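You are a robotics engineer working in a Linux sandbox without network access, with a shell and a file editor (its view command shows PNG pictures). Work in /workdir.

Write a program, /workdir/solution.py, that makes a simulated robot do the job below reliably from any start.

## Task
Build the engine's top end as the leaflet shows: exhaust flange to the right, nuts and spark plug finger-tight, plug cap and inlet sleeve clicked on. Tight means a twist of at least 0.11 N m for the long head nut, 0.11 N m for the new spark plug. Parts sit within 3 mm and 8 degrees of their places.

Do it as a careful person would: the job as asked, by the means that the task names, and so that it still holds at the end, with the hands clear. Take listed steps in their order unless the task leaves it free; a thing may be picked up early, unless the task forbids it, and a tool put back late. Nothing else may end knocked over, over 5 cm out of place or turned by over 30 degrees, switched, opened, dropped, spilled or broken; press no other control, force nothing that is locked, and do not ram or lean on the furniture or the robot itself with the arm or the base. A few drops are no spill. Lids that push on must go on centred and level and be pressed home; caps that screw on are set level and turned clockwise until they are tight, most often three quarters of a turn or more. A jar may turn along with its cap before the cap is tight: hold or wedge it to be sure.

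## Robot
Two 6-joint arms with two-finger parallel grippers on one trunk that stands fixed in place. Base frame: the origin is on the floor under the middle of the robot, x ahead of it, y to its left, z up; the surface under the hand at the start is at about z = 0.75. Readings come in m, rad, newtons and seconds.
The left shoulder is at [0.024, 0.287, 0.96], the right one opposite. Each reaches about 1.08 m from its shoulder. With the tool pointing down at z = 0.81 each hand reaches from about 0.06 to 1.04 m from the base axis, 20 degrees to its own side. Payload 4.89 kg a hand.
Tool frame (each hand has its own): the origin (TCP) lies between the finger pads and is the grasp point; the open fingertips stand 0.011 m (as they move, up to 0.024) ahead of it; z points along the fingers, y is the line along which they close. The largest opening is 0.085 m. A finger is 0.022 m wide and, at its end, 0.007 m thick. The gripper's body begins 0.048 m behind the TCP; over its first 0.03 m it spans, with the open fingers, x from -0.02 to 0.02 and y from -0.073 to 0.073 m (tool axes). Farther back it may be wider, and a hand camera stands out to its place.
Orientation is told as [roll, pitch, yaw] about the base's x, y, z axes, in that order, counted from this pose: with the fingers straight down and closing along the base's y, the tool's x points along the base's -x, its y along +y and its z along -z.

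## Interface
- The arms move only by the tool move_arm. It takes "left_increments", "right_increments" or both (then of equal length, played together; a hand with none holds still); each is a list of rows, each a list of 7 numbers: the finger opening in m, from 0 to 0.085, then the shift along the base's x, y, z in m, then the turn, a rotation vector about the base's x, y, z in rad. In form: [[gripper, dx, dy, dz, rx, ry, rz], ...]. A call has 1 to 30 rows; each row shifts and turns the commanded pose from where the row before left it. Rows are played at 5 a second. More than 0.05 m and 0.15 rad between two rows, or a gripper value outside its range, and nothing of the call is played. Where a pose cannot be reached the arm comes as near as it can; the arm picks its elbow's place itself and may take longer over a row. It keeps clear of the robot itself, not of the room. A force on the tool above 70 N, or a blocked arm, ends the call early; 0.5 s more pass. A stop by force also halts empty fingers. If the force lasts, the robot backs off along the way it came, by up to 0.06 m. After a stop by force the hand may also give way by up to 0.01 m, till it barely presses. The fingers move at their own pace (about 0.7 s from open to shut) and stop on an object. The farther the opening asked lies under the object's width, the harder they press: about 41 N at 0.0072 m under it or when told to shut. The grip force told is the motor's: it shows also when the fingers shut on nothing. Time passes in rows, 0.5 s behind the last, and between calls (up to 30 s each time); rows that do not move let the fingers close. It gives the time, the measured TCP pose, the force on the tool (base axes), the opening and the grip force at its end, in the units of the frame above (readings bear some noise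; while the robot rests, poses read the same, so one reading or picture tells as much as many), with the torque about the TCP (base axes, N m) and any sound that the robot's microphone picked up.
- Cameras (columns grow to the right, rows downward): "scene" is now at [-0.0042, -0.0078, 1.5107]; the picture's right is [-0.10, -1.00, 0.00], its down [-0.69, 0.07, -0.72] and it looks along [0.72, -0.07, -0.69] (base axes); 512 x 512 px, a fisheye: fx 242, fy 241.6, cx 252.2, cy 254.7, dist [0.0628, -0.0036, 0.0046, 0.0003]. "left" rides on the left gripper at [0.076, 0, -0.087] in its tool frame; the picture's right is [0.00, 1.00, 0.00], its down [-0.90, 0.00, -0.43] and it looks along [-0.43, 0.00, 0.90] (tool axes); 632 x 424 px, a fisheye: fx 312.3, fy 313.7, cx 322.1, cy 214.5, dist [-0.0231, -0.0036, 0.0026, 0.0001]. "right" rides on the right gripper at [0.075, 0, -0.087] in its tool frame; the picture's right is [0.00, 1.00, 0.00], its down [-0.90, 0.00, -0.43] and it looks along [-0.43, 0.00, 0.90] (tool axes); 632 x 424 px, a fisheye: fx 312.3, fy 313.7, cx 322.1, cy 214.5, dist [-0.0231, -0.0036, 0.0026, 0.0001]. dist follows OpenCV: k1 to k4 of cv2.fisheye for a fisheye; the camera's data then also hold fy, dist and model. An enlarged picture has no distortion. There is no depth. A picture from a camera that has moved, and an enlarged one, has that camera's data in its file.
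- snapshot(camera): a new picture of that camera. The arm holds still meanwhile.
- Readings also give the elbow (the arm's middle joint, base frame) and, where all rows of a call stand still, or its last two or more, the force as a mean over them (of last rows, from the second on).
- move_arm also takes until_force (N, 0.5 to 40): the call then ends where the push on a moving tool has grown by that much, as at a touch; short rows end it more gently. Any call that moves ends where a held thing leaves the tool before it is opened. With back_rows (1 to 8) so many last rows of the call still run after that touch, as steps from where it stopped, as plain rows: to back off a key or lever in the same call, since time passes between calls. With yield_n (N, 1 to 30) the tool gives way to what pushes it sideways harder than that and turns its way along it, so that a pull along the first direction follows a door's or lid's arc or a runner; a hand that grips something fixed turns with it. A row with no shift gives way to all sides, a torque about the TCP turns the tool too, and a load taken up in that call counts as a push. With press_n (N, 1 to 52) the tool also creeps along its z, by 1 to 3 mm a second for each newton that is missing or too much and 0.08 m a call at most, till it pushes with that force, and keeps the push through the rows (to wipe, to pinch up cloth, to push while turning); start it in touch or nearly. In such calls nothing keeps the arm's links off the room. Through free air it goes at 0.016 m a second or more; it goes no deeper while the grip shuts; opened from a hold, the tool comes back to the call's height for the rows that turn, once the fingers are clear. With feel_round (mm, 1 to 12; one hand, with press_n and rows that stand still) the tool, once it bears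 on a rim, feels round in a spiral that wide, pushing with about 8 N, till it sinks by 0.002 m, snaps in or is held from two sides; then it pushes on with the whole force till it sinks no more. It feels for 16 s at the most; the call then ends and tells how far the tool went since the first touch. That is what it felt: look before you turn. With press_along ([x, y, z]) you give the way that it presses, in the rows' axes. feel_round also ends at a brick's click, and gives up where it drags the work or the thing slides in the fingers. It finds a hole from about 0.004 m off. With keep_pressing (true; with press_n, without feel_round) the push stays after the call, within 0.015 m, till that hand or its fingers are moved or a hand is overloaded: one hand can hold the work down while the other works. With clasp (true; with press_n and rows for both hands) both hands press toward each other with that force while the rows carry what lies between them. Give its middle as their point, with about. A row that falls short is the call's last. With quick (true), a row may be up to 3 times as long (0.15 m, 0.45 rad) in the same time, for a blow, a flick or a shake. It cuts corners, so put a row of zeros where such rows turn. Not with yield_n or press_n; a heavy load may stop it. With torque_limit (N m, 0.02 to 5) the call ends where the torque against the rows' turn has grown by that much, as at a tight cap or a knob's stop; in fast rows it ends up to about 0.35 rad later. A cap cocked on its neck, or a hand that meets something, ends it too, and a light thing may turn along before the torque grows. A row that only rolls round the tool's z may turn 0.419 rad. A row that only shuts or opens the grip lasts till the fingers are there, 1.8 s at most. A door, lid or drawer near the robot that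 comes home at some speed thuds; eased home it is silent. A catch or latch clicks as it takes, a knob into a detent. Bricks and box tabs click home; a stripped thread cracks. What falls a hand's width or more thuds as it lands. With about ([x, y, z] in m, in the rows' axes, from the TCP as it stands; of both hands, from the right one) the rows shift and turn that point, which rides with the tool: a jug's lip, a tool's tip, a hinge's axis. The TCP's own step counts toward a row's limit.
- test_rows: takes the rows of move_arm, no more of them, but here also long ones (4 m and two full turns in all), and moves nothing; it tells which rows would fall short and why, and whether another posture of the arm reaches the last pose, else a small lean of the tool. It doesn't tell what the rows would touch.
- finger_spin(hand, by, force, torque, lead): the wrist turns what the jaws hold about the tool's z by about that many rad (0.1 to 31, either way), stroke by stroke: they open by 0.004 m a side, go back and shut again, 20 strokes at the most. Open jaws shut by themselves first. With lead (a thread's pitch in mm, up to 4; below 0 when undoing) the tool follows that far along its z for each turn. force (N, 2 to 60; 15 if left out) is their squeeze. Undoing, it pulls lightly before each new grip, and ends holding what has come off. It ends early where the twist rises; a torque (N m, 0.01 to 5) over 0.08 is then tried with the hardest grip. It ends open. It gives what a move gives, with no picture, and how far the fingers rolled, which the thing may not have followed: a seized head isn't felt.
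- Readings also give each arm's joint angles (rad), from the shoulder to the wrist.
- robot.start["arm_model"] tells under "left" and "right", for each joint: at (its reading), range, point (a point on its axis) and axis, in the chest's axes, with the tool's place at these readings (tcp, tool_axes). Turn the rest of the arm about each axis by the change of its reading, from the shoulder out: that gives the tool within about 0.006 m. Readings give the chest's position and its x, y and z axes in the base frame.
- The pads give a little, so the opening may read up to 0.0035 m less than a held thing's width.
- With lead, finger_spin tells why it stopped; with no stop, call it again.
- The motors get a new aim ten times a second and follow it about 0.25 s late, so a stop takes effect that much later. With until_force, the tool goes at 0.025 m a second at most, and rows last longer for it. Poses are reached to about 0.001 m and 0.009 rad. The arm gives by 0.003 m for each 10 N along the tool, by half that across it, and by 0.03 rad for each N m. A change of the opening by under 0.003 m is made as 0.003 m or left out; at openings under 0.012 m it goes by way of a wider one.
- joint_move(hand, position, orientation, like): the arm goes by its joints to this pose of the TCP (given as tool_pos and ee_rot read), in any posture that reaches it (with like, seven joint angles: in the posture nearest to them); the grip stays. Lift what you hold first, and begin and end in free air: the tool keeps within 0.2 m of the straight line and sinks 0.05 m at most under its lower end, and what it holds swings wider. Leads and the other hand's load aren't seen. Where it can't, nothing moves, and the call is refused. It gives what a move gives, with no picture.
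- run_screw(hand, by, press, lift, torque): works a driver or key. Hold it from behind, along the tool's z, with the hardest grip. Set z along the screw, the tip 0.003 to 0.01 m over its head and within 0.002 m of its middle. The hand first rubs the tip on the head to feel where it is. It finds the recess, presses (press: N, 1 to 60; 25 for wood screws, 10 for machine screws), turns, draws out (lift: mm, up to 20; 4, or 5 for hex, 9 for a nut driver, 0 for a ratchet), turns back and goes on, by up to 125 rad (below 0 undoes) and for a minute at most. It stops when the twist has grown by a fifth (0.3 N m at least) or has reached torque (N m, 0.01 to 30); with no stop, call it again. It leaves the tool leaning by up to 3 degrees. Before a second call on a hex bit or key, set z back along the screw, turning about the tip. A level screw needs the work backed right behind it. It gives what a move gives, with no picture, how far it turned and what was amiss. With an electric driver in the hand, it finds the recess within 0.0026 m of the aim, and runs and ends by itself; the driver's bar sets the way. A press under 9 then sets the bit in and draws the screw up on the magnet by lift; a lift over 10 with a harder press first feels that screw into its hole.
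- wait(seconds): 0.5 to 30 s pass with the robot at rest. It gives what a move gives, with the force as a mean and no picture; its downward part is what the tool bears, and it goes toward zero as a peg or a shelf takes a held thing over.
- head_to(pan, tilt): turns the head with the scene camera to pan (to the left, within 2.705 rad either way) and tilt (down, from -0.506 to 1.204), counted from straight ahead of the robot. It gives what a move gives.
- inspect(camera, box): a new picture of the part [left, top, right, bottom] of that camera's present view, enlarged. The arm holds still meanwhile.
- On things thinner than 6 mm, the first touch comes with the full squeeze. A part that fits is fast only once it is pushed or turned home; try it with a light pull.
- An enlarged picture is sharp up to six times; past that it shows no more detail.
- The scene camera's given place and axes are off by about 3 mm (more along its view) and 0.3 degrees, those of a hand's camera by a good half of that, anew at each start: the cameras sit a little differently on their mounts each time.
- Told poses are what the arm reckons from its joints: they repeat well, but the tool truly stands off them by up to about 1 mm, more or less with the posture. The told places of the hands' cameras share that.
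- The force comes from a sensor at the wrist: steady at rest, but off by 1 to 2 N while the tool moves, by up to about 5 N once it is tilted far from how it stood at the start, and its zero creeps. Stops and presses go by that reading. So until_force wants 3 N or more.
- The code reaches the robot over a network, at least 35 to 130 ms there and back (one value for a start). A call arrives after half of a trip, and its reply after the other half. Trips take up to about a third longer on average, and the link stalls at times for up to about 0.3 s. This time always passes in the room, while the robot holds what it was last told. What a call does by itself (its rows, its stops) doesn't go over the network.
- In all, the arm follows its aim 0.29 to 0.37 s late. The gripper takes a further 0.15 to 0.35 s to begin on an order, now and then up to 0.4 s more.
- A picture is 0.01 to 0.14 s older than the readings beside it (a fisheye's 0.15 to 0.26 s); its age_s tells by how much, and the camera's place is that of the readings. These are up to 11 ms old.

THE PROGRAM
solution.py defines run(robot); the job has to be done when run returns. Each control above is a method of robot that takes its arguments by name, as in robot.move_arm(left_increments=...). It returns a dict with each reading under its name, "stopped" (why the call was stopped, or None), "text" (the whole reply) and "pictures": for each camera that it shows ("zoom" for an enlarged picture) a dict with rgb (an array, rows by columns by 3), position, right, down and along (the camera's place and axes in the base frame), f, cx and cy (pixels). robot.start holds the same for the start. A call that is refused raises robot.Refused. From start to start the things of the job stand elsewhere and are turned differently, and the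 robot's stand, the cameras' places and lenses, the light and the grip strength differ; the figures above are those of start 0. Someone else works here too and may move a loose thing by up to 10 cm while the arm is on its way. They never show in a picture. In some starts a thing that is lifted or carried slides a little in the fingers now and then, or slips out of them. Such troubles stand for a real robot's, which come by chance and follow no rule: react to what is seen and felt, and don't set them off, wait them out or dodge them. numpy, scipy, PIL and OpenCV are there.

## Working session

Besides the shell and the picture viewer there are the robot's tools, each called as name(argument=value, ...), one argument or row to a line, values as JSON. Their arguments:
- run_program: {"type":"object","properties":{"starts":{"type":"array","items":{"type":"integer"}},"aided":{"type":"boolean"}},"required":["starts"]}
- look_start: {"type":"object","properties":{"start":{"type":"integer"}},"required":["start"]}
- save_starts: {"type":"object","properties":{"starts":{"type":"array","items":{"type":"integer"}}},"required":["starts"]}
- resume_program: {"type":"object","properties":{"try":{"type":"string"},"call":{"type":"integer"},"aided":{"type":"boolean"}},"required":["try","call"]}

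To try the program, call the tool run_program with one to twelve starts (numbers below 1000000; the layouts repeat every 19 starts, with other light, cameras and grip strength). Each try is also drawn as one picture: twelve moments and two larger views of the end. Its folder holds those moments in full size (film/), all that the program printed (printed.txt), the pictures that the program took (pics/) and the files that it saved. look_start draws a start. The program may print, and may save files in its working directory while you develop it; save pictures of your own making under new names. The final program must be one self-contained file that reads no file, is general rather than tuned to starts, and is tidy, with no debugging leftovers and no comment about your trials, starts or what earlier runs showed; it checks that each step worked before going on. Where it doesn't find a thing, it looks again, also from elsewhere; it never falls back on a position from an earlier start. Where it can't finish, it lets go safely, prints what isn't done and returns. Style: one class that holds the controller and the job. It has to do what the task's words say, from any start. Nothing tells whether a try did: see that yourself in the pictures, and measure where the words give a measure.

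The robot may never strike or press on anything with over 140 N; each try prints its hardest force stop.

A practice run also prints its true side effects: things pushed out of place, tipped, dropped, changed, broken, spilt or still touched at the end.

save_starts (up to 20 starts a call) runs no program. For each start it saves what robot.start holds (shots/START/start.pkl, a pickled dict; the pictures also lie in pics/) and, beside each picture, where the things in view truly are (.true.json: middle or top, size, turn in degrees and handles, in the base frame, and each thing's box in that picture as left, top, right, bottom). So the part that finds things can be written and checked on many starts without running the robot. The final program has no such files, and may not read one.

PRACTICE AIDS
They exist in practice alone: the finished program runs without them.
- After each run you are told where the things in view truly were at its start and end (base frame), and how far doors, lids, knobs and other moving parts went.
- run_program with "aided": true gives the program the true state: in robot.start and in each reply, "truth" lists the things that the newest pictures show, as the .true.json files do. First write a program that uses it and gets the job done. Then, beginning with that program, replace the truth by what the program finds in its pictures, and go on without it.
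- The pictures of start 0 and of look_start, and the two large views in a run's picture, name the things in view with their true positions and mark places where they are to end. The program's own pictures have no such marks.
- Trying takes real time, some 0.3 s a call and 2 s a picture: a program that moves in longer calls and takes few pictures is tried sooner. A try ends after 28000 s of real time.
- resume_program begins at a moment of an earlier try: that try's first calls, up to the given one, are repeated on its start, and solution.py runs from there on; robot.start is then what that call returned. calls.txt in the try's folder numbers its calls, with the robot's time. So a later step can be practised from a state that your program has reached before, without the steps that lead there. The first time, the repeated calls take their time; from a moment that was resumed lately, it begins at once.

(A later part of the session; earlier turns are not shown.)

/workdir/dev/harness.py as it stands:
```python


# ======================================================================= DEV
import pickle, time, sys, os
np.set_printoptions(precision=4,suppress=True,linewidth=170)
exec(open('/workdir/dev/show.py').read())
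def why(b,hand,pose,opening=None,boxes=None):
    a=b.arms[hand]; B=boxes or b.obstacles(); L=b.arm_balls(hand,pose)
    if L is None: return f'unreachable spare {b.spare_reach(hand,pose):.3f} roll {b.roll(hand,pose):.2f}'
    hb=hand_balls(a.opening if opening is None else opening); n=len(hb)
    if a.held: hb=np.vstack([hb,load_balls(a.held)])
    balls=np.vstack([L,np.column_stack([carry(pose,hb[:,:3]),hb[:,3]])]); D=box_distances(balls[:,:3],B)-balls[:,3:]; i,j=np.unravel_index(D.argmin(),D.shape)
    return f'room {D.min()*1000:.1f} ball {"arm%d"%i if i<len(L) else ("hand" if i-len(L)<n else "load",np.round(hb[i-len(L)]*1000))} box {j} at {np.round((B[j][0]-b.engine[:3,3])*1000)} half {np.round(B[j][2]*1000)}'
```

View /tmp/m1.png

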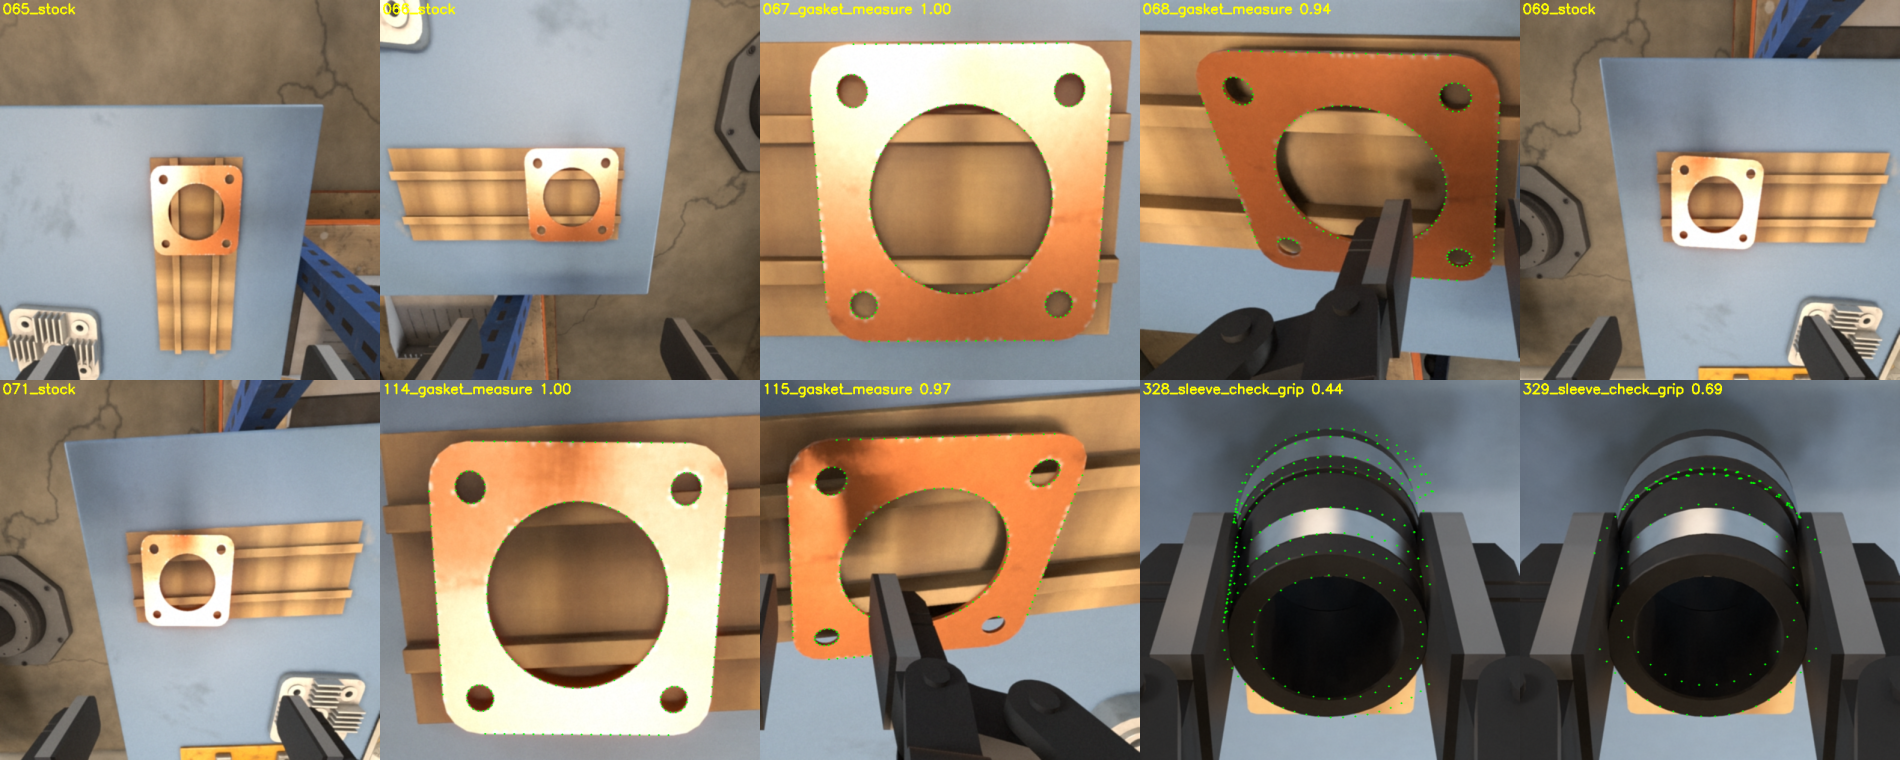

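```bash
cd /workdir; wc -l src/*.py; cat build.sh
```

```text
   43 src/0_head.py
  238 src/a_geo.py
   80 src/b_space.py
  328 src/c1_kinds.py
  178 src/c2_find.py
  282 src/d_control.py
   75 src/e1_station.py
   73 src/e2_survey.py
  105 src/f_plan.py
  172 src/g_handle.py
  257 src/h_fit.py
 1831 total
#!/bin/bash
# build.sh            -> final solution.py
# build.sh dev/x.py   -> solution.py = sources + dev harness + xbase + x.py
cd /workdir
cat src/*.py > /tmp/core.py
if [ -n "$1" ]; then cat /tmp/core.py dev/harness.py dev/xbase.py "$1" > solution.py; else cp /tmp/core.py solution.py; fi
python3 -m py_compile solution.py && wc -l solution.py
```

```bash
cd /workdir; cat src/0_head.py src/a_geo.py src/b_space.py
```

```text
"""Builds the top end of the engine with two arms, guided by the cameras and by touch.

Every part has an edge model. A part is found by matching its model in a plan view, measured by
fitting the model to close pictures, measured again in the fingers, put in its place under a force
guard, and looked at once more before the next step. Lengths are metres; MM marks millimetres.
"""
import itertools
import re
from types import SimpleNamespace

import cv2
import numpy as np
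from scipy.spatial.transform import Rotation

MM = 0.001
UP = np.array([0.0, 0.0, 1.0])
HANDS = ("left", "right")
BENCH_HEIGHT = 0.75
WIDE_OPEN = 0.085
ROLL_LIMIT = 2.95
FAINT_EDGE = 0.02
EDGE_NOISE = 0.5 * MM
FAIR_FIT = 0.3
SEATED_FIT = 0.42
GOOD_FIT = 0.55
QUARTERS = [(1, 1), (-1, 1), (-1, -1), (1, -1)]
PICK_PLAY = 9 * MM
RELEASE_PLAY = 5 * MM
HOVER = 22 * MM
THREAD_PITCH = 1.25
FINGER_TIGHT = 0.2
TIGHT_ENOUGH = 0.15
ATTEMPTS = 8


class Setback(Exception):
    """A step went wrong in a way that another attempt may put right."""


class Unfinished(Exception):
    """The job cannot go on."""


# ---------------------------------------------------------------- geometry

def unit(v):
    v = np.asarray(v, float)
    return v / np.maximum(np.linalg.norm(v, axis=-1, keepdims=True), 1e-12)


def wrap(angle, period=2 * np.pi):
    return (angle + period / 2) % period - period / 2


def heading(angle):
    return np.array([np.cos(angle), np.sin(angle), 0.0])


def turn(vector):
    return cv2.Rodrigues(np.asarray(vector, float))[0]


def turn_between(a, b):
    """The rotation vector that takes orientation a to orientation b."""
    return Rotation.from_matrix(b @ a.T).as_rotvec()


def angle_between(a, b):
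    return float(np.arccos(np.clip(unit(a) @ unit(b), -1, 1)))


def swing(a, b):
    """The shortest rotation vector from direction a to direction b."""
    return unit(np.cross(a, b)) * angle_between(a, b)


def frame(position=(0, 0, 0), axes=np.eye(3)):
    pose = np.eye(4)
    pose[:3, :3], pose[:3, 3] = axes, position
    return pose


def upright(position, yaw=0.0):
    return frame(position, turn(UP * yaw))


def lying(position, yaw):
    """A pose whose z axis lies level along the heading, with its x axis up."""
    along = heading(yaw)
    return frame(position, np.column_stack([UP, np.cross(along, UP), along]))


def downward(position, yaw=0.0, lean=0.0):
    """A tool pose with the camera on the side of the heading; lean tips the hand to that side."""
    return frame(position, turn(UP * yaw) @ turn([0, lean, 0]) @ np.diag([1.0, -1.0, -1.0]))


def shifted(pose, by):
    return frame(pose[:3, 3] + by, pose[:3, :3])


def carry(pose, points):
    return np.asarray(points, float) @ pose[:3, :3].T + pose[:3, 3]


def yaw_of(pose):
    return float(np.arctan2(pose[1, 0], pose[0, 0]))


def inverse(pose):
    return frame(-pose[:3, :3].T @ pose[:3, 3], pose[:3, :3].T)


# ---------------------------------------------------------------- pictures

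def make_view(picture):
    axes = np.column_stack([picture["right"], picture["down"], picture["along"]])
    return SimpleNamespace(
        image=cv2.GaussianBlur(picture["rgb"].astype(np.float32) / 255, (0, 0), 0.7),
        pose=frame(picture["position"], Rotation.from_matrix(axes).as_matrix()), dist=picture.get("dist"), fingers=[],
        focal=np.array([picture["f"], picture.get("fy", picture["f"])]), centre=np.array([picture["cx"], picture["cy"]]))


def remounted(view, change):
    """The view as it would be with the lens shifted and turned on its mount."""
    return SimpleNamespace(**{**vars(view), "pose": view.lens @ change @ inverse(view.lens) @ view.pose})


def project(view, points):
    local = (np.asarray(points, float) - view.pose[:3, 3]) @ view.pose[:3, :3]
    if view.dist is None:
        scale = 1 / np.maximum(local[..., 2], 1e-3)
    else:
        radius = np.maximum(np.hypot(local[..., 0], local[..., 1]), 1e-9)
        angle = np.arctan2(radius, local[..., 2])
        scale = angle * np.polyval([*view.dist[::-1], 1], angle ** 2) / radius
    return local[..., :2] * scale[..., None] * view.focal + view.centre


def sample(view, pixels):
    """Colours at an array (rows, columns, 2) of pixel places; NaN outside the picture."""
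    pixels = np.clip(pixels, -9, 9999).astype(np.float32)
    return cv2.remap(view.image, pixels[..., 0], pixels[..., 1], cv2.INTER_LINEAR,
                     borderMode=cv2.BORDER_CONSTANT, borderValue=(np.nan,) * 3)


def in_picture(view, points):
    pixels = project(view, points)
    return ((pixels > 2) & (pixels < np.array(view.image.shape[1::-1]) - 3)).all(-1)


def plan_grid(pose, half, step):
    """Points of a square patch in the xy plane of a pose; rows run along x, columns along y."""
    count = int(round(half / step))
    line = np.arange(-count, count + 1) * step
    x, y = np.meshgrid(line, line, indexing="ij")
    return carry(pose, np.stack([x, y, np.zeros_like(x)], -1))


# ---------------------------------------------------------------- edge models
# An edge set has rows of (point, tangent, shade). Shade +1 or -1 asks for the brighter side to
# lie right or left of the tangent as the camera sees it; 0 takes either.

def ring(radius, z=0.0, x=0.0, y=0.0, shade=0, count=32, arc=(0, 2 * np.pi)):
    """A circle about z; seen from above, shade +1 means brighter outside."""
    a = arc[0] + (np.arange(count) + 0.5) * (arc[1] - arc[0]) / count
    c, s, one = np.cos(a), np.sin(a), np.ones(count)
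    return np.column_stack([x + radius * c, y + radius * s, z * one, -s, c, 0 * one, shade * one])


def line(a, b, shade=0, count=12):
    a, b = np.asarray(a, float), np.asarray(b, float)
    points = a + np.outer((np.arange(count) + 0.5) / count, b - a)
    return np.column_stack([points, np.tile([*unit(b - a), shade], (count, 1))])


def outline(corners, z, shade=0, count=12, trim=0.0):
    """The sides of a polygon given counter-clockwise, each cut short by trim at both ends."""
    corners = np.column_stack([corners, np.full(len(corners), z)])
    return np.vstack([line(a + trim * unit(b - a), b - trim * unit(b - a), shade, count)
                      for a, b in zip(corners, np.roll(corners, -1, 0))])


def flanks(eye, radius, low, high, x=0.0, y=0.0, shade=0, count=10):
    """The two outlines of a cylinder along z as seen from eye; shade +1 means brighter outside."""
    bearing = np.arctan2(eye[1] - y, eye[0] - x)
    spread = np.arccos(radius / max(np.hypot(eye[0] - x, eye[1] - y), 1.5 * radius))
    right, left = ([x + radius * np.cos(a), y + radius * np.sin(a)] for a in (bearing + spread, bearing - spread))
    return np.vstack([line([*right, low], [*right, high], shade, count), line([*left, high], [*left, low], shade, count)])


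def placed(pose, edges):
    return np.column_stack([carry(pose, edges[:, :3]), edges[:, 3:6] @ pose[:3, :3].T, edges[:, 6]])


def edge_pixels(view, edges):
    """Where edges fall in a picture, their normals there, and pixels per metre at each."""
    at = project(view, edges[:, :3])
    along = unit(project(view, edges[:, :3] + 1e-4 * edges[:, 3:6]) - at)
    scale = view.focal[0] / np.linalg.norm(edges[:, :3] - view.pose[:3, 3], axis=1)
    return at, np.column_stack([-along[:, 1], along[:, 0]]), scale


def edge_contrast(view, at, normal, shade, offsets):
    """The step in colour across each edge at offsets (pixels) along its normal."""
    along = np.column_stack([normal[:, 1], -normal[:, 0]])
    places = at[:, None] + offsets[..., None] * normal[:, None]
    step = sum(sample(view, places + normal[:, None] + k * along[:, None])
               - sample(view, places - normal[:, None] + k * along[:, None]) for k in (-1.5, 0, 1.5)) / 3
    size = np.nan_to_num(np.linalg.norm(step, axis=-1))
    return np.where(step.sum(-1) * shade[:, None] < 0, 0, size)


def find_edges(view, edges, reach):
    """For each model edge: the nearest clear picture edge within reach, its normal and a weight."""
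    at, normal, scale = edge_pixels(view, edges)
    span = np.maximum(reach * scale, 1.5)
    offsets = np.arange(-int(span.max() + 1.5), int(span.max() + 1.5) + 1, dtype=float)
    size = edge_contrast(view, at, normal, edges[:, 6], offsets)
    before, middle, after = size[:, :-2], size[:, 1:-1], size[:, 2:]
    nearness = np.exp(-0.5 * (offsets[1:-1] / span[:, None] / 0.7) ** 2) * (abs(offsets[1:-1]) <= span[:, None] + 0.5)
    merit = np.sqrt(middle) * nearness * ((middle >= before) & (middle > after))
    rows, best = np.arange(len(at)), merit.argmax(1)
    b, m, a = before[rows, best], middle[rows, best], after[rows, best]
    offset = offsets[1:-1][best] + np.clip(0.5 * (a - b) / np.maximum(2 * m - a - b, 1e-6), -0.5, 0.5)
    weight = np.clip((m - FAINT_EDGE) / (3 * FAINT_EDGE), 0, 1) * (merit[rows, best] > 0)
    return at + offset[:, None] * normal, normal / scale[:, None], weight


def linearise(scene, values, spread, targets):
    """How far each edge lies from its target along the normal, and how that grows with each value."""
    def misses(trial):
        return np.concatenate([((project(view, edges[:, :3]) - target) * normal).sum(1)
                               for (view, edges), (target, normal, *_) in zip(scene(trial), targets)])

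    miss = misses(values)
    return miss, np.column_stack([(misses(values + 1e-3 * nudge) - miss) / 1e-3 for nudge in np.diag(spread)])


def sweep_edges(scene, spread):
    """Try thousands of values within the spread and give those at which most edges show."""
    pairs = scene(0 * spread)
    pixels = [edge_pixels(view, edges) for view, edges in pairs]
    _, slope = linearise(scene, 0 * spread, spread, [(at, normal / scale[:, None]) for at, normal, scale in pixels])
    size = np.sqrt(np.mean((slope ** 2).sum(1)))
    step = max(0.1 * MM, size / 30)
    offsets = np.arange(-120, 121) * step
    shown = np.vstack([edge_contrast(view, at, normal, edges[:, 6], np.outer(scale, offsets))
                       for (view, edges), (at, normal, scale) in zip(pairs, pixels)])
    shown = np.tanh(shown / (5 * FAINT_EDGE)).astype(np.float32)
    dice = np.random.default_rng(0)
    rows = dice.permutation(len(slope))[:400]
    trials = dice.normal(size=(3000, len(spread)))
    for blur, width in ((0.15, 0.3), (0.08, 0.12), (0.04, 0.05), (0.02, 0)):
        table = cv2.GaussianBlur(shown[rows], (41, 1), max(blur * size / step, 0.5))
        columns = np.clip(np.rint(trials @ slope[rows].T / step).astype(int) + 120, 0, 240)
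        scores = table[np.arange(len(rows)), columns].mean(1) - 0.004 * (trials ** 2).sum(1)
        trials = np.repeat(trials[np.argsort(-scores)[:60]], 25, axis=0)
        trials += width * dice.normal(size=trials.shape)
    return trials[0] * spread


def fit_edges(scene, spread, reaches, sweep=True):
    """Find the values that lay a model's edges on the pictures' edges.

    scene(values) lists (view, edges); spread says how far each value may stray from zero.
    Gives the values and the share of the edges that then have a picture edge close by.
    """
    spread = np.maximum(spread, 1e-7)
    values = sweep_edges(scene, spread) if sweep else 0 * spread
    for reach in np.array(reaches) * MM:
        found = [find_edges(view, edges, reach) for view, edges in scene(values)]
        weight = np.concatenate([w for _, _, w in found])
        miss, slope = linearise(scene, values, spread, found)
        step = np.zeros(len(spread))
        for width in (reach, reach / 2, reach / 3, reach / 3):
            trust = weight / (1 + ((miss + slope @ step) / width) ** 2) ** 2 / EDGE_NOISE ** 2
            step = -np.linalg.solve(slope.T @ (slope * trust[:, None]) + np.eye(len(spread)),
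                                    slope.T @ (trust * miss) + values / spread)
        values = values + step * spread
    return values, float(np.mean((abs(miss + slope @ step) < 0.6 * reach) * np.minimum(2 * weight, 1)))


# ---------------------------------------------------------------- room for the hand

def box(pose, low, high, corner=0.0):
    """A box between two corners (mm) in a pose, its upright edges rounded by corner."""
    low, high = np.array(low) * MM, np.array(high) * MM
    return carry(pose, (low + high) / 2), pose[:3, :3], (high - low) / 2, corner * MM


def box_distances(points, boxes):
    """Signed distances, points by boxes."""
    def outside(a, b):
        return np.hypot(np.maximum(a, 0), np.maximum(b, 0)) + np.minimum(np.maximum(a, b), 0)

    middle, axes, half, corner = (np.array(column) for column in zip(*boxes))
    x, y, z = (abs((points[None] - middle[:, None]) @ axes) - half[:, None]).T
    return outside(outside(x + corner, y + corner) - corner, z)


def hidden(points, eye, boxes):
    """Which points the boxes, taken with square corners, hide from an eye."""
    covered = np.zeros(len(points), bool)
    for middle, axes, half, _ in boxes:
        start, way = (eye - middle) @ axes, (points - eye) @ axes + 1e-12
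        a, b = (-half - start) / way, (half - start) / way
        covered |= np.maximum(np.minimum(a, b).max(1), 0) < np.minimum(np.maximum(a, b).min(1), 0.998)
    return covered


def clearance(balls, boxes):
    return float((box_distances(balls[:, :3], boxes) - balls[:, 3:]).min())


def tip_reach(opening):
    """How far the fingertips stand ahead of the TCP."""
    return float(np.interp(opening / MM, [0, 12, 25, 40, 60, 85], [24.3, 24.3, 23.8, 22.5, 18.7, 11.0])) * MM


def hand_balls(opening):
    """The gripper with its camera as balls (x, y, z, radius) in the tool frame."""
    half, tip = opening / 2 / MM, tip_reach(opening) / MM
    balls = [(0, 0, -118, 39), (0, 0, -155, 39), (0, 0, -195, 41), (-42, 0, -92, 17), (-42, 0, -108, 17),
             (82, 0, -97, 21), (55, 0, -114, 10), (0, 0, -68, 22)]
    for side in (-1, 1):
        for x in (-7.5, 0, 7.5):
            balls += [(x, side * (half + 3.5), tip - back, 3.5) for back in (3.5, 9, 16, 24, 32)]
        for x in (-5, 5):
            balls += [(x, side * (half + 7), tip - back, 6.5) for back in (12, 22, 32)]
            balls += [(x, side * (half + out), tip - 45, 10) for out in (9, 22)]
            balls += [(x, side * (half / 2 + 38), tip / 2 - 57, 11), (x, side * 64, -68 - half / 3, 11)]
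        balls += [(0, side * 20, -48, 20), (0, side * 30, -80, 21)]
    return np.array(balls) * MM


def finger_boxes(tool, opening):
    """The fingers and their links, for what they hide from the camera."""
    half, tip = opening / 2 / MM, tip_reach(opening) / MM
    return [box(tool, (-x, min(side * inner, side * outer), tip - far), (x, max(side * inner, side * outer), tip - near))
            for side in (-1, 1) for x, inner, outer, near, far in
            ((11.5, half + 0.6, half + 8, 0, 40), (9, half + 6, half + 14, 5, 40), (20, half + 1, half + 50, 36, 110))]


def finger_edges(opening):
    """The borders of the grey strip that each finger shows the camera, in the tool frame."""
    half, tip = opening / 2 / MM, tip_reach(opening) / MM
    found = []
    for side in (-1, 1):
        inner, outer = side * (half + 1.4), side * (half + 6.5)
        found += [line([11, inner, tip - 36], [11, inner, tip - 6], side, 40),
                  line([11, outer, tip - 16], [11, outer, tip - 36], side, 40),
                  line([11, outer - side, tip - 37.4], [11, inner + side, tip - 37.4], side, 60)]
    return np.vstack(found) * [MM, MM, MM, 1, 1, 1, 1]


def unhidden(edges, eye, inside):
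    """The edges from which the way to the eye does not pass through a solid."""
    steps = np.geomspace(0.8, 130, 36) * MM
    points = edges[:, None, :3] + unit(eye - edges[:, :3])[:, None] * steps[:, None]
    return edges[~inside(points.reshape(-1, 3)).reshape(len(edges), -1).any(1)]
```

```bash
cd /workdir; cat src/c1_kinds.py
```

```text
# ---------------------------------------------------------------- the parts, in millimetres
# A shape gives its edges as seen from an eye, tells which points lie inside it, and lists the
# boxes (low corner, high corner, rounding) that it fills.

def square(half):
    return [(a * half, b * half) for a, b in QUARTERS]


def hexagon(flat):
    return [flat / np.cos(np.pi / 6) * heading(np.pi / 6 + k * np.pi / 3)[:2] for k in range(6)]


def stud_holes(radius, z, shade=0):
    return np.vstack([ring(radius, z, x, y, shade, 16) for x, y in square(32.5)])


def post(radius, low, high, x=0.0, y=0.0):
    return (x - radius, y - radius, low), (x + radius, y + radius, high), radius


def slab(half, low, high):
    return (-half, -half, low), (half, half, high), 10


def turned_shape(sections, bore=0.0, depth=np.inf, mouth=None):
    """Sections (top, radius, is a hexagon) stacked along z, bored from a mouth at the bottom to a depth."""
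    tops = np.array([section[0] for section in sections], float)
    height = tops[-1]

    def edges(eye):
        found = [ring(radius, z) for radius, z in ((mouth or bore, 0), (bore, height)) if bore and z < depth]
        for low, (high, radius, six) in zip([0, *tops], sections):
            count = int(2 + (high - low) / 1.5)
            if six:
                found += [outline(hexagon(radius), z, count=5) for z in (low, high)]
                found += [line([*corner, low], [*corner, high], count=count) for corner in hexagon(radius)]
            else:
                found += [ring(radius, z, count=int(20 + 2 * radius)) for z in (low, high)]
                found += [flanks(eye, radius, low, high, count=count)]
        return np.vstack(found)

    def inside(points):
        radius, six = np.array(sections, float)[np.minimum(np.searchsorted(tops, points[:, 2]), len(tops) - 1), 1:].T
        out = np.hypot(points[:, 0], points[:, 1])
        flat = abs(points @ np.transpose([heading(k * np.pi / 3) for k in range(3)])).max(1)
        return ((np.where(six, flat, out) < radius - 0.15) & (abs(points[:, 2] - height / 2) < height / 2 - 0.15)
                & ((out > bore + 0.15) | (points[:, 2] > depth) | (bore == 0)))

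    return dict(edges=edges, inside=inside, solids=[post(radius * (1.155 if six else 1), low, high)
                                                    for low, (high, radius, six) in zip([0, *tops], sections)])


def polished(shape, cone):
    """A tube whose sides mirror their surroundings: from within cone of its axis only the nearer end shows."""
    def edges(eye):
        found = shape["edges"](eye)
        if abs(unit(eye)[2]) < np.cos(cone):
            return found
        return found[found[:, 2] == (found[:, 2].max() if eye[2] > 0 else 0)]

    return {**shape, "edges": edges}


def gasket_shape(bore, hole):
    found = np.vstack([outline(square(45), 1.5, count=20, trim=12), ring(bore, 1.5, count=64), stud_holes(hole, 1.5)])
    return dict(edges=lambda eye: found, inside=lambda points: points[:, 2] < 0, solids=[slab(45, 0, 1.5)])


def barrel_shape():
    found = np.vstack([outline(square(45), 70, -1, 20, trim=12), ring(28.5, 69, shade=1, count=64), stud_holes(6.05, 70, 1)])
    return dict(edges=lambda eye: found, inside=lambda points: points[:, 2] < 0,
                solids=[slab(52, 0, 65), slab(45, 0, 70), ((40, -18, 15), (66, 18, 52), 0)])


def head_shape():
    fins = [(x, y, 16.5) for x in (-15, -7.5, 0, 7.5, 15) for y in (-33.5, 33.5)]
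    fins += [(side * x, 0, 15.3) for x in (20, 27.3, 34.6, 42, 49.3) for side in (-1, 1)]
    found = np.vstack([outline(square(52), 12, count=20, trim=15), stud_holes(4.6, 15, 1), stud_holes(10.2, 15),
                       ring(7.4, 18, shade=1), ring(12.7, 18),
                       *[line([x + side * 1.2, y - half, 30], [x + side * 1.2, y + half, 30], count=3)
                         for x, y, half in fins for side in (-1, 1)]])
    middle, half = np.array([(x, y) for x, y, _ in fins]), np.array([(1.1, half) for _, _, half in fins])

    def inside(points):
        return (points[:, 2] < 29.8) & (abs(points[:, None, :2] - middle) < half).all(-1).any(-1)

    groups = [((x - wide, y - long, 0), (x + wide, y + long, 30), 0) for side in (-1, 1)
              for x, y, wide, long in ((0, side * 33.5, 16.2, 16.5), (side * 34.65, 0, 15.85, 15.3))]
    return dict(edges=lambda eye: found, inside=inside, solids=[slab(52, 0, 11.5), *groups])


def engine_shape():
    fixed = np.vstack([outline([(77.8, 95.7), (-107.6, 95.7), (-107.6, -95.7), (77.8, -95.7)], 3.6, count=24),
                       outline(square(46), 48, -1, 16, trim=12), ring(25.65, 110, shade=-1, count=48),
                       ring(11.1, 53.4, -82, shade=1), ring(13.6, 53.4, -82), stud_holes(3, 153)])

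    def inside(points):
        x, y, z = points.T
        return ((np.hypot(x, y) < 26) & (z < 109)) | ((abs(x) < 60) & (abs(y) < 50) & (z < 40)) | (
            (np.hypot(x + 82, y) < 17) & (z < 50))

    solids = [((-108, -96, 0), (78, 96, 3.6), 0), ((-57, -86, 0), (-34, 86, 17), 0), ((34, -86, 0), (57, 86, 17), 0),
              ((-102, -22, 0), (0, 22, 42), 0), ((-65, -55, 0), (65, 55, 36), 0), slab(46, 0, 48),
              post(13.6, 0, 53.4, -82), post(27.5, 0, 110), *[post(4, 0, 153, x, y) for x, y in square(32.5)]]
    return dict(edges=lambda eye: np.vstack([fixed, *[flanks(eye, 3.95, low, high, x, y, shade) for x, y in square(32.5)
                                                     for low, high, shade in ((100, 135, 1), (141, 151, 0))]]),
                inside=inside, solids=solids)


# ---------------------------------------------------------------- grips

def pinch(point, width, yaw=0.0, lean=0.0, cant=0.0, cost=0.0):
    """A grip: the tool in the part's frame, with the middle of the fingertips at a point."""
    tips = downward(np.array(point) * MM, yaw, lean) @ frame(axes=turn([cant, 0, 0]))
    return SimpleNamespace(tool=tips @ frame([0, 0, -tip_reach(width * MM)]), width=width * MM, cost=cost + abs(lean) + abs(cant))


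def top_grips(depth, width, yaws=(0.0,), x=0.0, y=0.0, leans=(0, -0.12, 0.12, -0.25, 0.25), cants=(0,), cost=0.0):
    """Grips from above whose lowest finger corner stands at the height depth."""
    return [pinch((x, y, depth + 11 * abs(np.sin(lean))), width, yaw, lean, cant, cost)
            for yaw, lean, cant in itertools.product(yaws, leans, cants)]


def side_grips(along, width, lies_at, length):
    """Grips on a part that lies on its side. Those that lean towards its top can stand it up;
    the others, and those on its two ends, serve to take it out of a tight place."""
    def depth(slant):
        return min(lies_at - 0.9 - 11 * abs(np.sin(slant)), 7)

    grips = [pinch((-depth(slant), 0, along), width, np.pi, slant - np.pi / 2) for slant in (0.44, 0.52, 0.0, -0.3, -0.5)]
    grips += [pinch((-2, 0, along), width, np.pi, -np.pi / 2, cost=0.3)]
    for side, aside in itertools.product((-1, 1), (0, -6, 6)):
        grip = pinch((aside, 0, -depth(0)), length, cost=2 + abs(aside) / 20)
        grip.tool = frame([0, 0, length / 2 * MM], np.array([[0, 0, 1], [side, 0, 0], [0, side, 0]])) @ grip.tool
        grips.append(grip)
    return grips


def web_grips(bore):
    """Grips on a gasket's web, with one finger in the bore."""
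    inner = np.sqrt(bore ** 2 - 11 ** 2)
    return [grip for aside in (0, -3, 3) for grip in
            top_grips(-4, 45 - inner, SIDEWAYS, -(45 + inner) / 2, aside, (0,) if aside else (0, -0.15, 0.15),
                      (0, -0.11, 0.11, -0.2, 0.2), abs(aside) / 3)]


def wall_grips():
    return [grip for k in range(4) for grip in
            top_grips(61, 25.7, np.add(SIDEWAYS, k * np.pi / 2), *(39.15 * heading(k * np.pi / 2)[:2]))]


def kind(name, shape, grips, count=1, period=0.0, lies=None, reversible=False, squeeze=12.0, pokes=(), hue=None):
    """A sort of part.

    It looks the same after a turn by period (0: any turn). If it can lie on its side, lies is: where
    along it to grip, its width there, and the height of its axis. pokes are ways to press on it with
    the fingertips. hue is a tone axis and the least amount by which the part outdoes steel along it.
    """
    low, high = np.min([s[0] for s in shape["solids"]], 0) * MM, np.max([s[1] for s in shape["solids"]], 0) * MM
    return SimpleNamespace(name=name, grips=grips, count=count, period=period, reversible=reversible, pokes=pokes, hue=hue,
                           side_grips=lies and side_grips(*lies, high[2] / MM), lies_at=lies and lies[2] * MM, squeeze=squeeze * MM,
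                           low=low, high=high, height=high[2], radius=np.hypot(high[0], high[2] / 2), **shape)


SIDEWAYS = (-np.pi / 2, np.pi / 2)
ENGINE = kind("engine", engine_shape(), [], period=2 * np.pi)
DOWEL = kind("hollow dowel", polished(turned_shape([(16, 5.6, False)], 4.4), 0.72),
             top_grips(2.5, 11.5, leans=(-0.45, -0.55)) + top_grips(5, 11.5, leans=[0], cost=1),
             2, lies=(11, 11.5, 5.75), reversible=True)
FOOT_GASKET = kind("green foot gasket", gasket_shape(29.3, 6.2), web_grips(29.3), period=np.pi / 2, squeeze=3,
                   pokes=[pinch((47, 0, 2), 0, 0, lean) for lean in (0.25, 0.35)], hue=(1, 0.13))
BARREL = kind("cylinder barrel", barrel_shape(), wall_grips(), period=2 * np.pi)
FLANGE = kind("exhaust flange", turned_shape([(10.3, 13.5, False), (14.3, 17.9, False)]), [])
HEAD_GASKET = kind("copper head gasket", gasket_shape(28.8, 4.5), web_grips(28.8), period=np.pi / 2, squeeze=3, hue=(0, 0.4))
HEAD = kind("cylinder head", head_shape(), top_grips(18, 32.4, SIDEWAYS, y=30) + top_grips(18, 30.6, (0, np.pi), x=31, cost=0.1),
            period=np.pi)
WASHER = kind("head washer", turned_shape([(2.4, 9.5, False)], 4.6),
              [pinch((7, 0, -1), 19, yaw, lean) for yaw in (0, np.pi) for lean in (0, -0.12, 0.12)], 4)
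NUT = kind("long head nut", polished(turned_shape([(24, 6.5, True)], 4.2), 0.33), top_grips(14.5, 13, [np.pi / 2], leans=[0]),
           4, period=np.pi / 3, lies=(12, 15, 6.5), reversible=True)
PLUG = kind("new spark plug", turned_shape([(12, 7, False), (17, 10, False), (27, 10.5, True), (59, 5.9, False), (66, 3, False)]),
            top_grips(31, 11.8, [np.pi / 2], leans=[0]), period=np.pi / 3, lies=(42, 11.8, 10.5))
CAP = kind("red plug cap", turned_shape([(35, 10, False), (46, 5.5, False)], 6.3, 30), top_grips(14, 20), lies=(20, 20, 10), squeeze=8,
           pokes=top_grips(46, 0, leans=(0, -0.06, 0.06)))
SLEEVE = kind("inlet sleeve", turned_shape([(top, 18.4 if top < 13 else 17.3, False) for top in (2.7, 9, 12, 21.7, 28, 32)], 12.9, mouth=15.7),
              top_grips(13, 35), lies=(16, 36, 18.4), squeeze=6, pokes=top_grips(32, 23, leans=(0, -0.06, 0.06)))
KINDS = [DOWEL, FOOT_GASKET, BARREL, HEAD_GASKET, HEAD, WASHER, NUT, PLUG, CAP, SLEEVE]

# The bench, the walls, the shelves and the holders that are fixed beside the engine, in its frame.
GASKET_RACK = (-144, 290, 0), (85, 378, 3)
WASHER_RAIL = (-143, -156, 0), (35, -142, 12)
PLUG_BLOCK = (-134, -361, 0), (-94, -321, 20)
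BENCH = (-192, -660, -50), (410, 452, 0)
HOLDERS = [GASKET_RACK, ((-144, 308, 0), (85, 316, 12)), ((-144, 352, 0), (85, 360, 12)),
           WASHER_RAIL, ((-143, -164, 0), (35, -134, 3)), PLUG_BLOCK]
WALLS = [((-600, -775, -750), (600, -675, 1500)), ((430, -700, -750), (530, 1200, 1500)), ((-35, 460, -750), (450, 1500, 1500))]


# ---------------------------------------------------------------- the leaflet

def step(sort, place, height, entry=153, let_go=None, free=None, yaw=0.0, finish="set", guide=ENGINE):
    """A part's seat in the engine's frame.

    Its bottom first meets its guide at the height entry. The hand goes no lower with it than let_go.
    If it is to be screwed or clicked on, it first has to sink to the height free without force.
    """
    sunk = free or let_go or height
    return SimpleNamespace(kind=sort, pose=upright(np.array([*place, height]) * MM, yaw), finish=finish, guide=guide,
                           entry=(entry - height) * MM, let_go=((let_go or height) - height) * MM, free=(sunk - height) * MM,
                           beyond=(sunk - height if finish == "click" else 0 if let_go else 3) * MM)


MIDDLE, STUDS = (0, 0), square(32.5)
LEAFLET = [step(DOWEL, STUDS[1], 48), step(DOWEL, STUDS[3], 48),
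           step(FOOT_GASKET, MIDDLE, 48, let_go=116),
           step(BARREL, MIDDLE, 49.5, yaw=-np.pi / 2),
           step(HEAD_GASKET, MIDDLE, 119.5, let_go=125.5),
           step(HEAD, MIDDLE, 121, let_go=131, yaw=np.pi / 2),
           *[step(WASHER, stud, 136, let_go=148.5) for stud in STUDS],
           *[step(NUT, STUDS[k], 138.4, free=150, finish="screw") for k in (0, 2, 1, 3)],
           step(PLUG, MIDDLE, 128, entry=139, free=136, finish="screw", guide=HEAD),
           step(CAP, MIDDLE, 167, entry=194, free=180, finish="click", guide=PLUG),
           step(SLEEVE, (-82, 0), 41.4, entry=53.4, free=50, finish="click")]


def seat_for(sort):
    return next(seat for seat in LEAFLET if seat.kind is sort)


# ---------------------------------------------------------------- measuring parts

def middle_of(sort, pose):
    return carry(pose, [0, 0, sort.height / 2])


def solids(sort, pose):
    return [box(pose, *solid) for solid in sort.solids]


def is_large(sort):
    return sort.high[0] > 0.04


def is_lying(pose):
    return bool(abs(pose[2, 2]) < 0.7)


def is_upright(pose):
    return bool(pose[2, 2] >= 0.7)


def is_home(seat, pose):
    miss = (pose - seat.pose)[:3, 3]
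    twist = wrap(yaw_of(pose) - yaw_of(seat.pose), seat.kind.period) if is_large(seat.kind) else 0
    return (np.linalg.norm(miss[:2]) < 2.5 * MM and abs(miss[2]) < (2.6 if seat.finish == "set" else 4) * MM
            and angle_between(pose[:3, 2], UP) < 0.09 and abs(twist) < 0.12)


def end_for_end(sort, pose):
    return pose @ frame([0, 0, sort.height], turn([np.pi, 0, 0]))


def likenesses(sort, pose):
    """The poses in which a part looks as it does in this one."""
    if is_lying(pose):
        return [pose, end_for_end(sort, pose)][:1 + sort.reversible]
    return [pose @ upright((0, 0, 0), yaw) for yaw in np.arange(0, 6.28, sort.period or np.pi / 12)]


def quarter_turns(pose):
    return [pose @ upright((0, 0, 0), k * np.pi / 2) for k in range(4)]


def mistakable(sort, pose):
    """The poses of a part that a plan view hardly tells from this one."""
    return [pose, end_for_end(sort, pose)] if sort is SLEEVE else quarter_turns(pose)[:1 + (sort is HEAD)]


def load_balls(held):
    """A held part as balls in the tool frame."""
    low, high = held.kind.low, held.kind.high
    radius = min(0.012, (high - low).min() / 2)
    lines = [np.linspace(a + radius, b - radius, int((b - a) / 0.02) + 2) for a, b in zip(low, high)]
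    points = carry(held.grip, list(itertools.product(*lines)))
    return np.column_stack([points, np.full(len(points), radius)])


def seen_edges(sort, pose, view, screens=()):
    """A part's edges, in its own frame, that neither itself, the fingers nor other boxes hide."""
    eye = carry(inverse(pose), view.pose[:3, 3])
    edges = sort.edges(eye / MM) * [MM, MM, MM, 1, 1, 1, 1]
    edges = unhidden(edges, eye, lambda points: sort.inside(points / MM))
    return edges[~hidden(carry(pose, edges[:, :3]), view.pose[:3, 3], [*screens, *view.fingers])]


def nudged(pose, values, axes, pivot):
    """A pose shifted along and turned about the given axes, the turn being about pivot."""
    spin = turn(axes @ values[3:6])
    return frame(pivot + spin @ (pose[:3, 3] - pivot) + axes @ values[:3], spin @ pose[:3, :3])


def fit_part(sort, pose, views, spread, axes=np.eye(3), screens=()):
    """The pose of a part that suits the pictures best, and how well. spread: three shifts, three turns."""
    spread = np.array(spread, float)
    for share in (1, 0.6, 0.3):
        seen = [(view, seen_edges(sort, pose, view, screens)) for view in views]
        seen = [(view, edges[in_picture(view, carry(pose, edges[:, :3]))]) for view, edges in seen]
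        seen = [(view, edges) for view, edges in seen if len(edges) > 12]
        if not seen:
            return pose, 0.0
        start, pivot = pose, middle_of(sort, pose)

        def scene(values):
            return [(view, placed(nudged(start, values, axes, pivot), edges)) for view, edges in seen]

        values, quality = fit_edges(scene, share * spread, (0.7, 0.5, 0.4), sweep=share > 0.5)
        pose = nudged(start, values, axes, pivot)
    return pose, quality


def flange_side(pose, view):
    """A barrel's pose, turned by quarters to where a picture shows its exhaust flange, and by what margin."""
    shown = [(fit_part(FLANGE, way @ lying([52 * MM, 0, 34 * MM], 0), [view], [0.5 * MM] * 3 + [0] * 3, screens=solids(BARREL, way)[:2])[1], way)
             for way in quarter_turns(pose)]
    shown.sort(key=lambda side: -side[0])
    return shown[0][1], shown[0][0] - shown[1][0]
```

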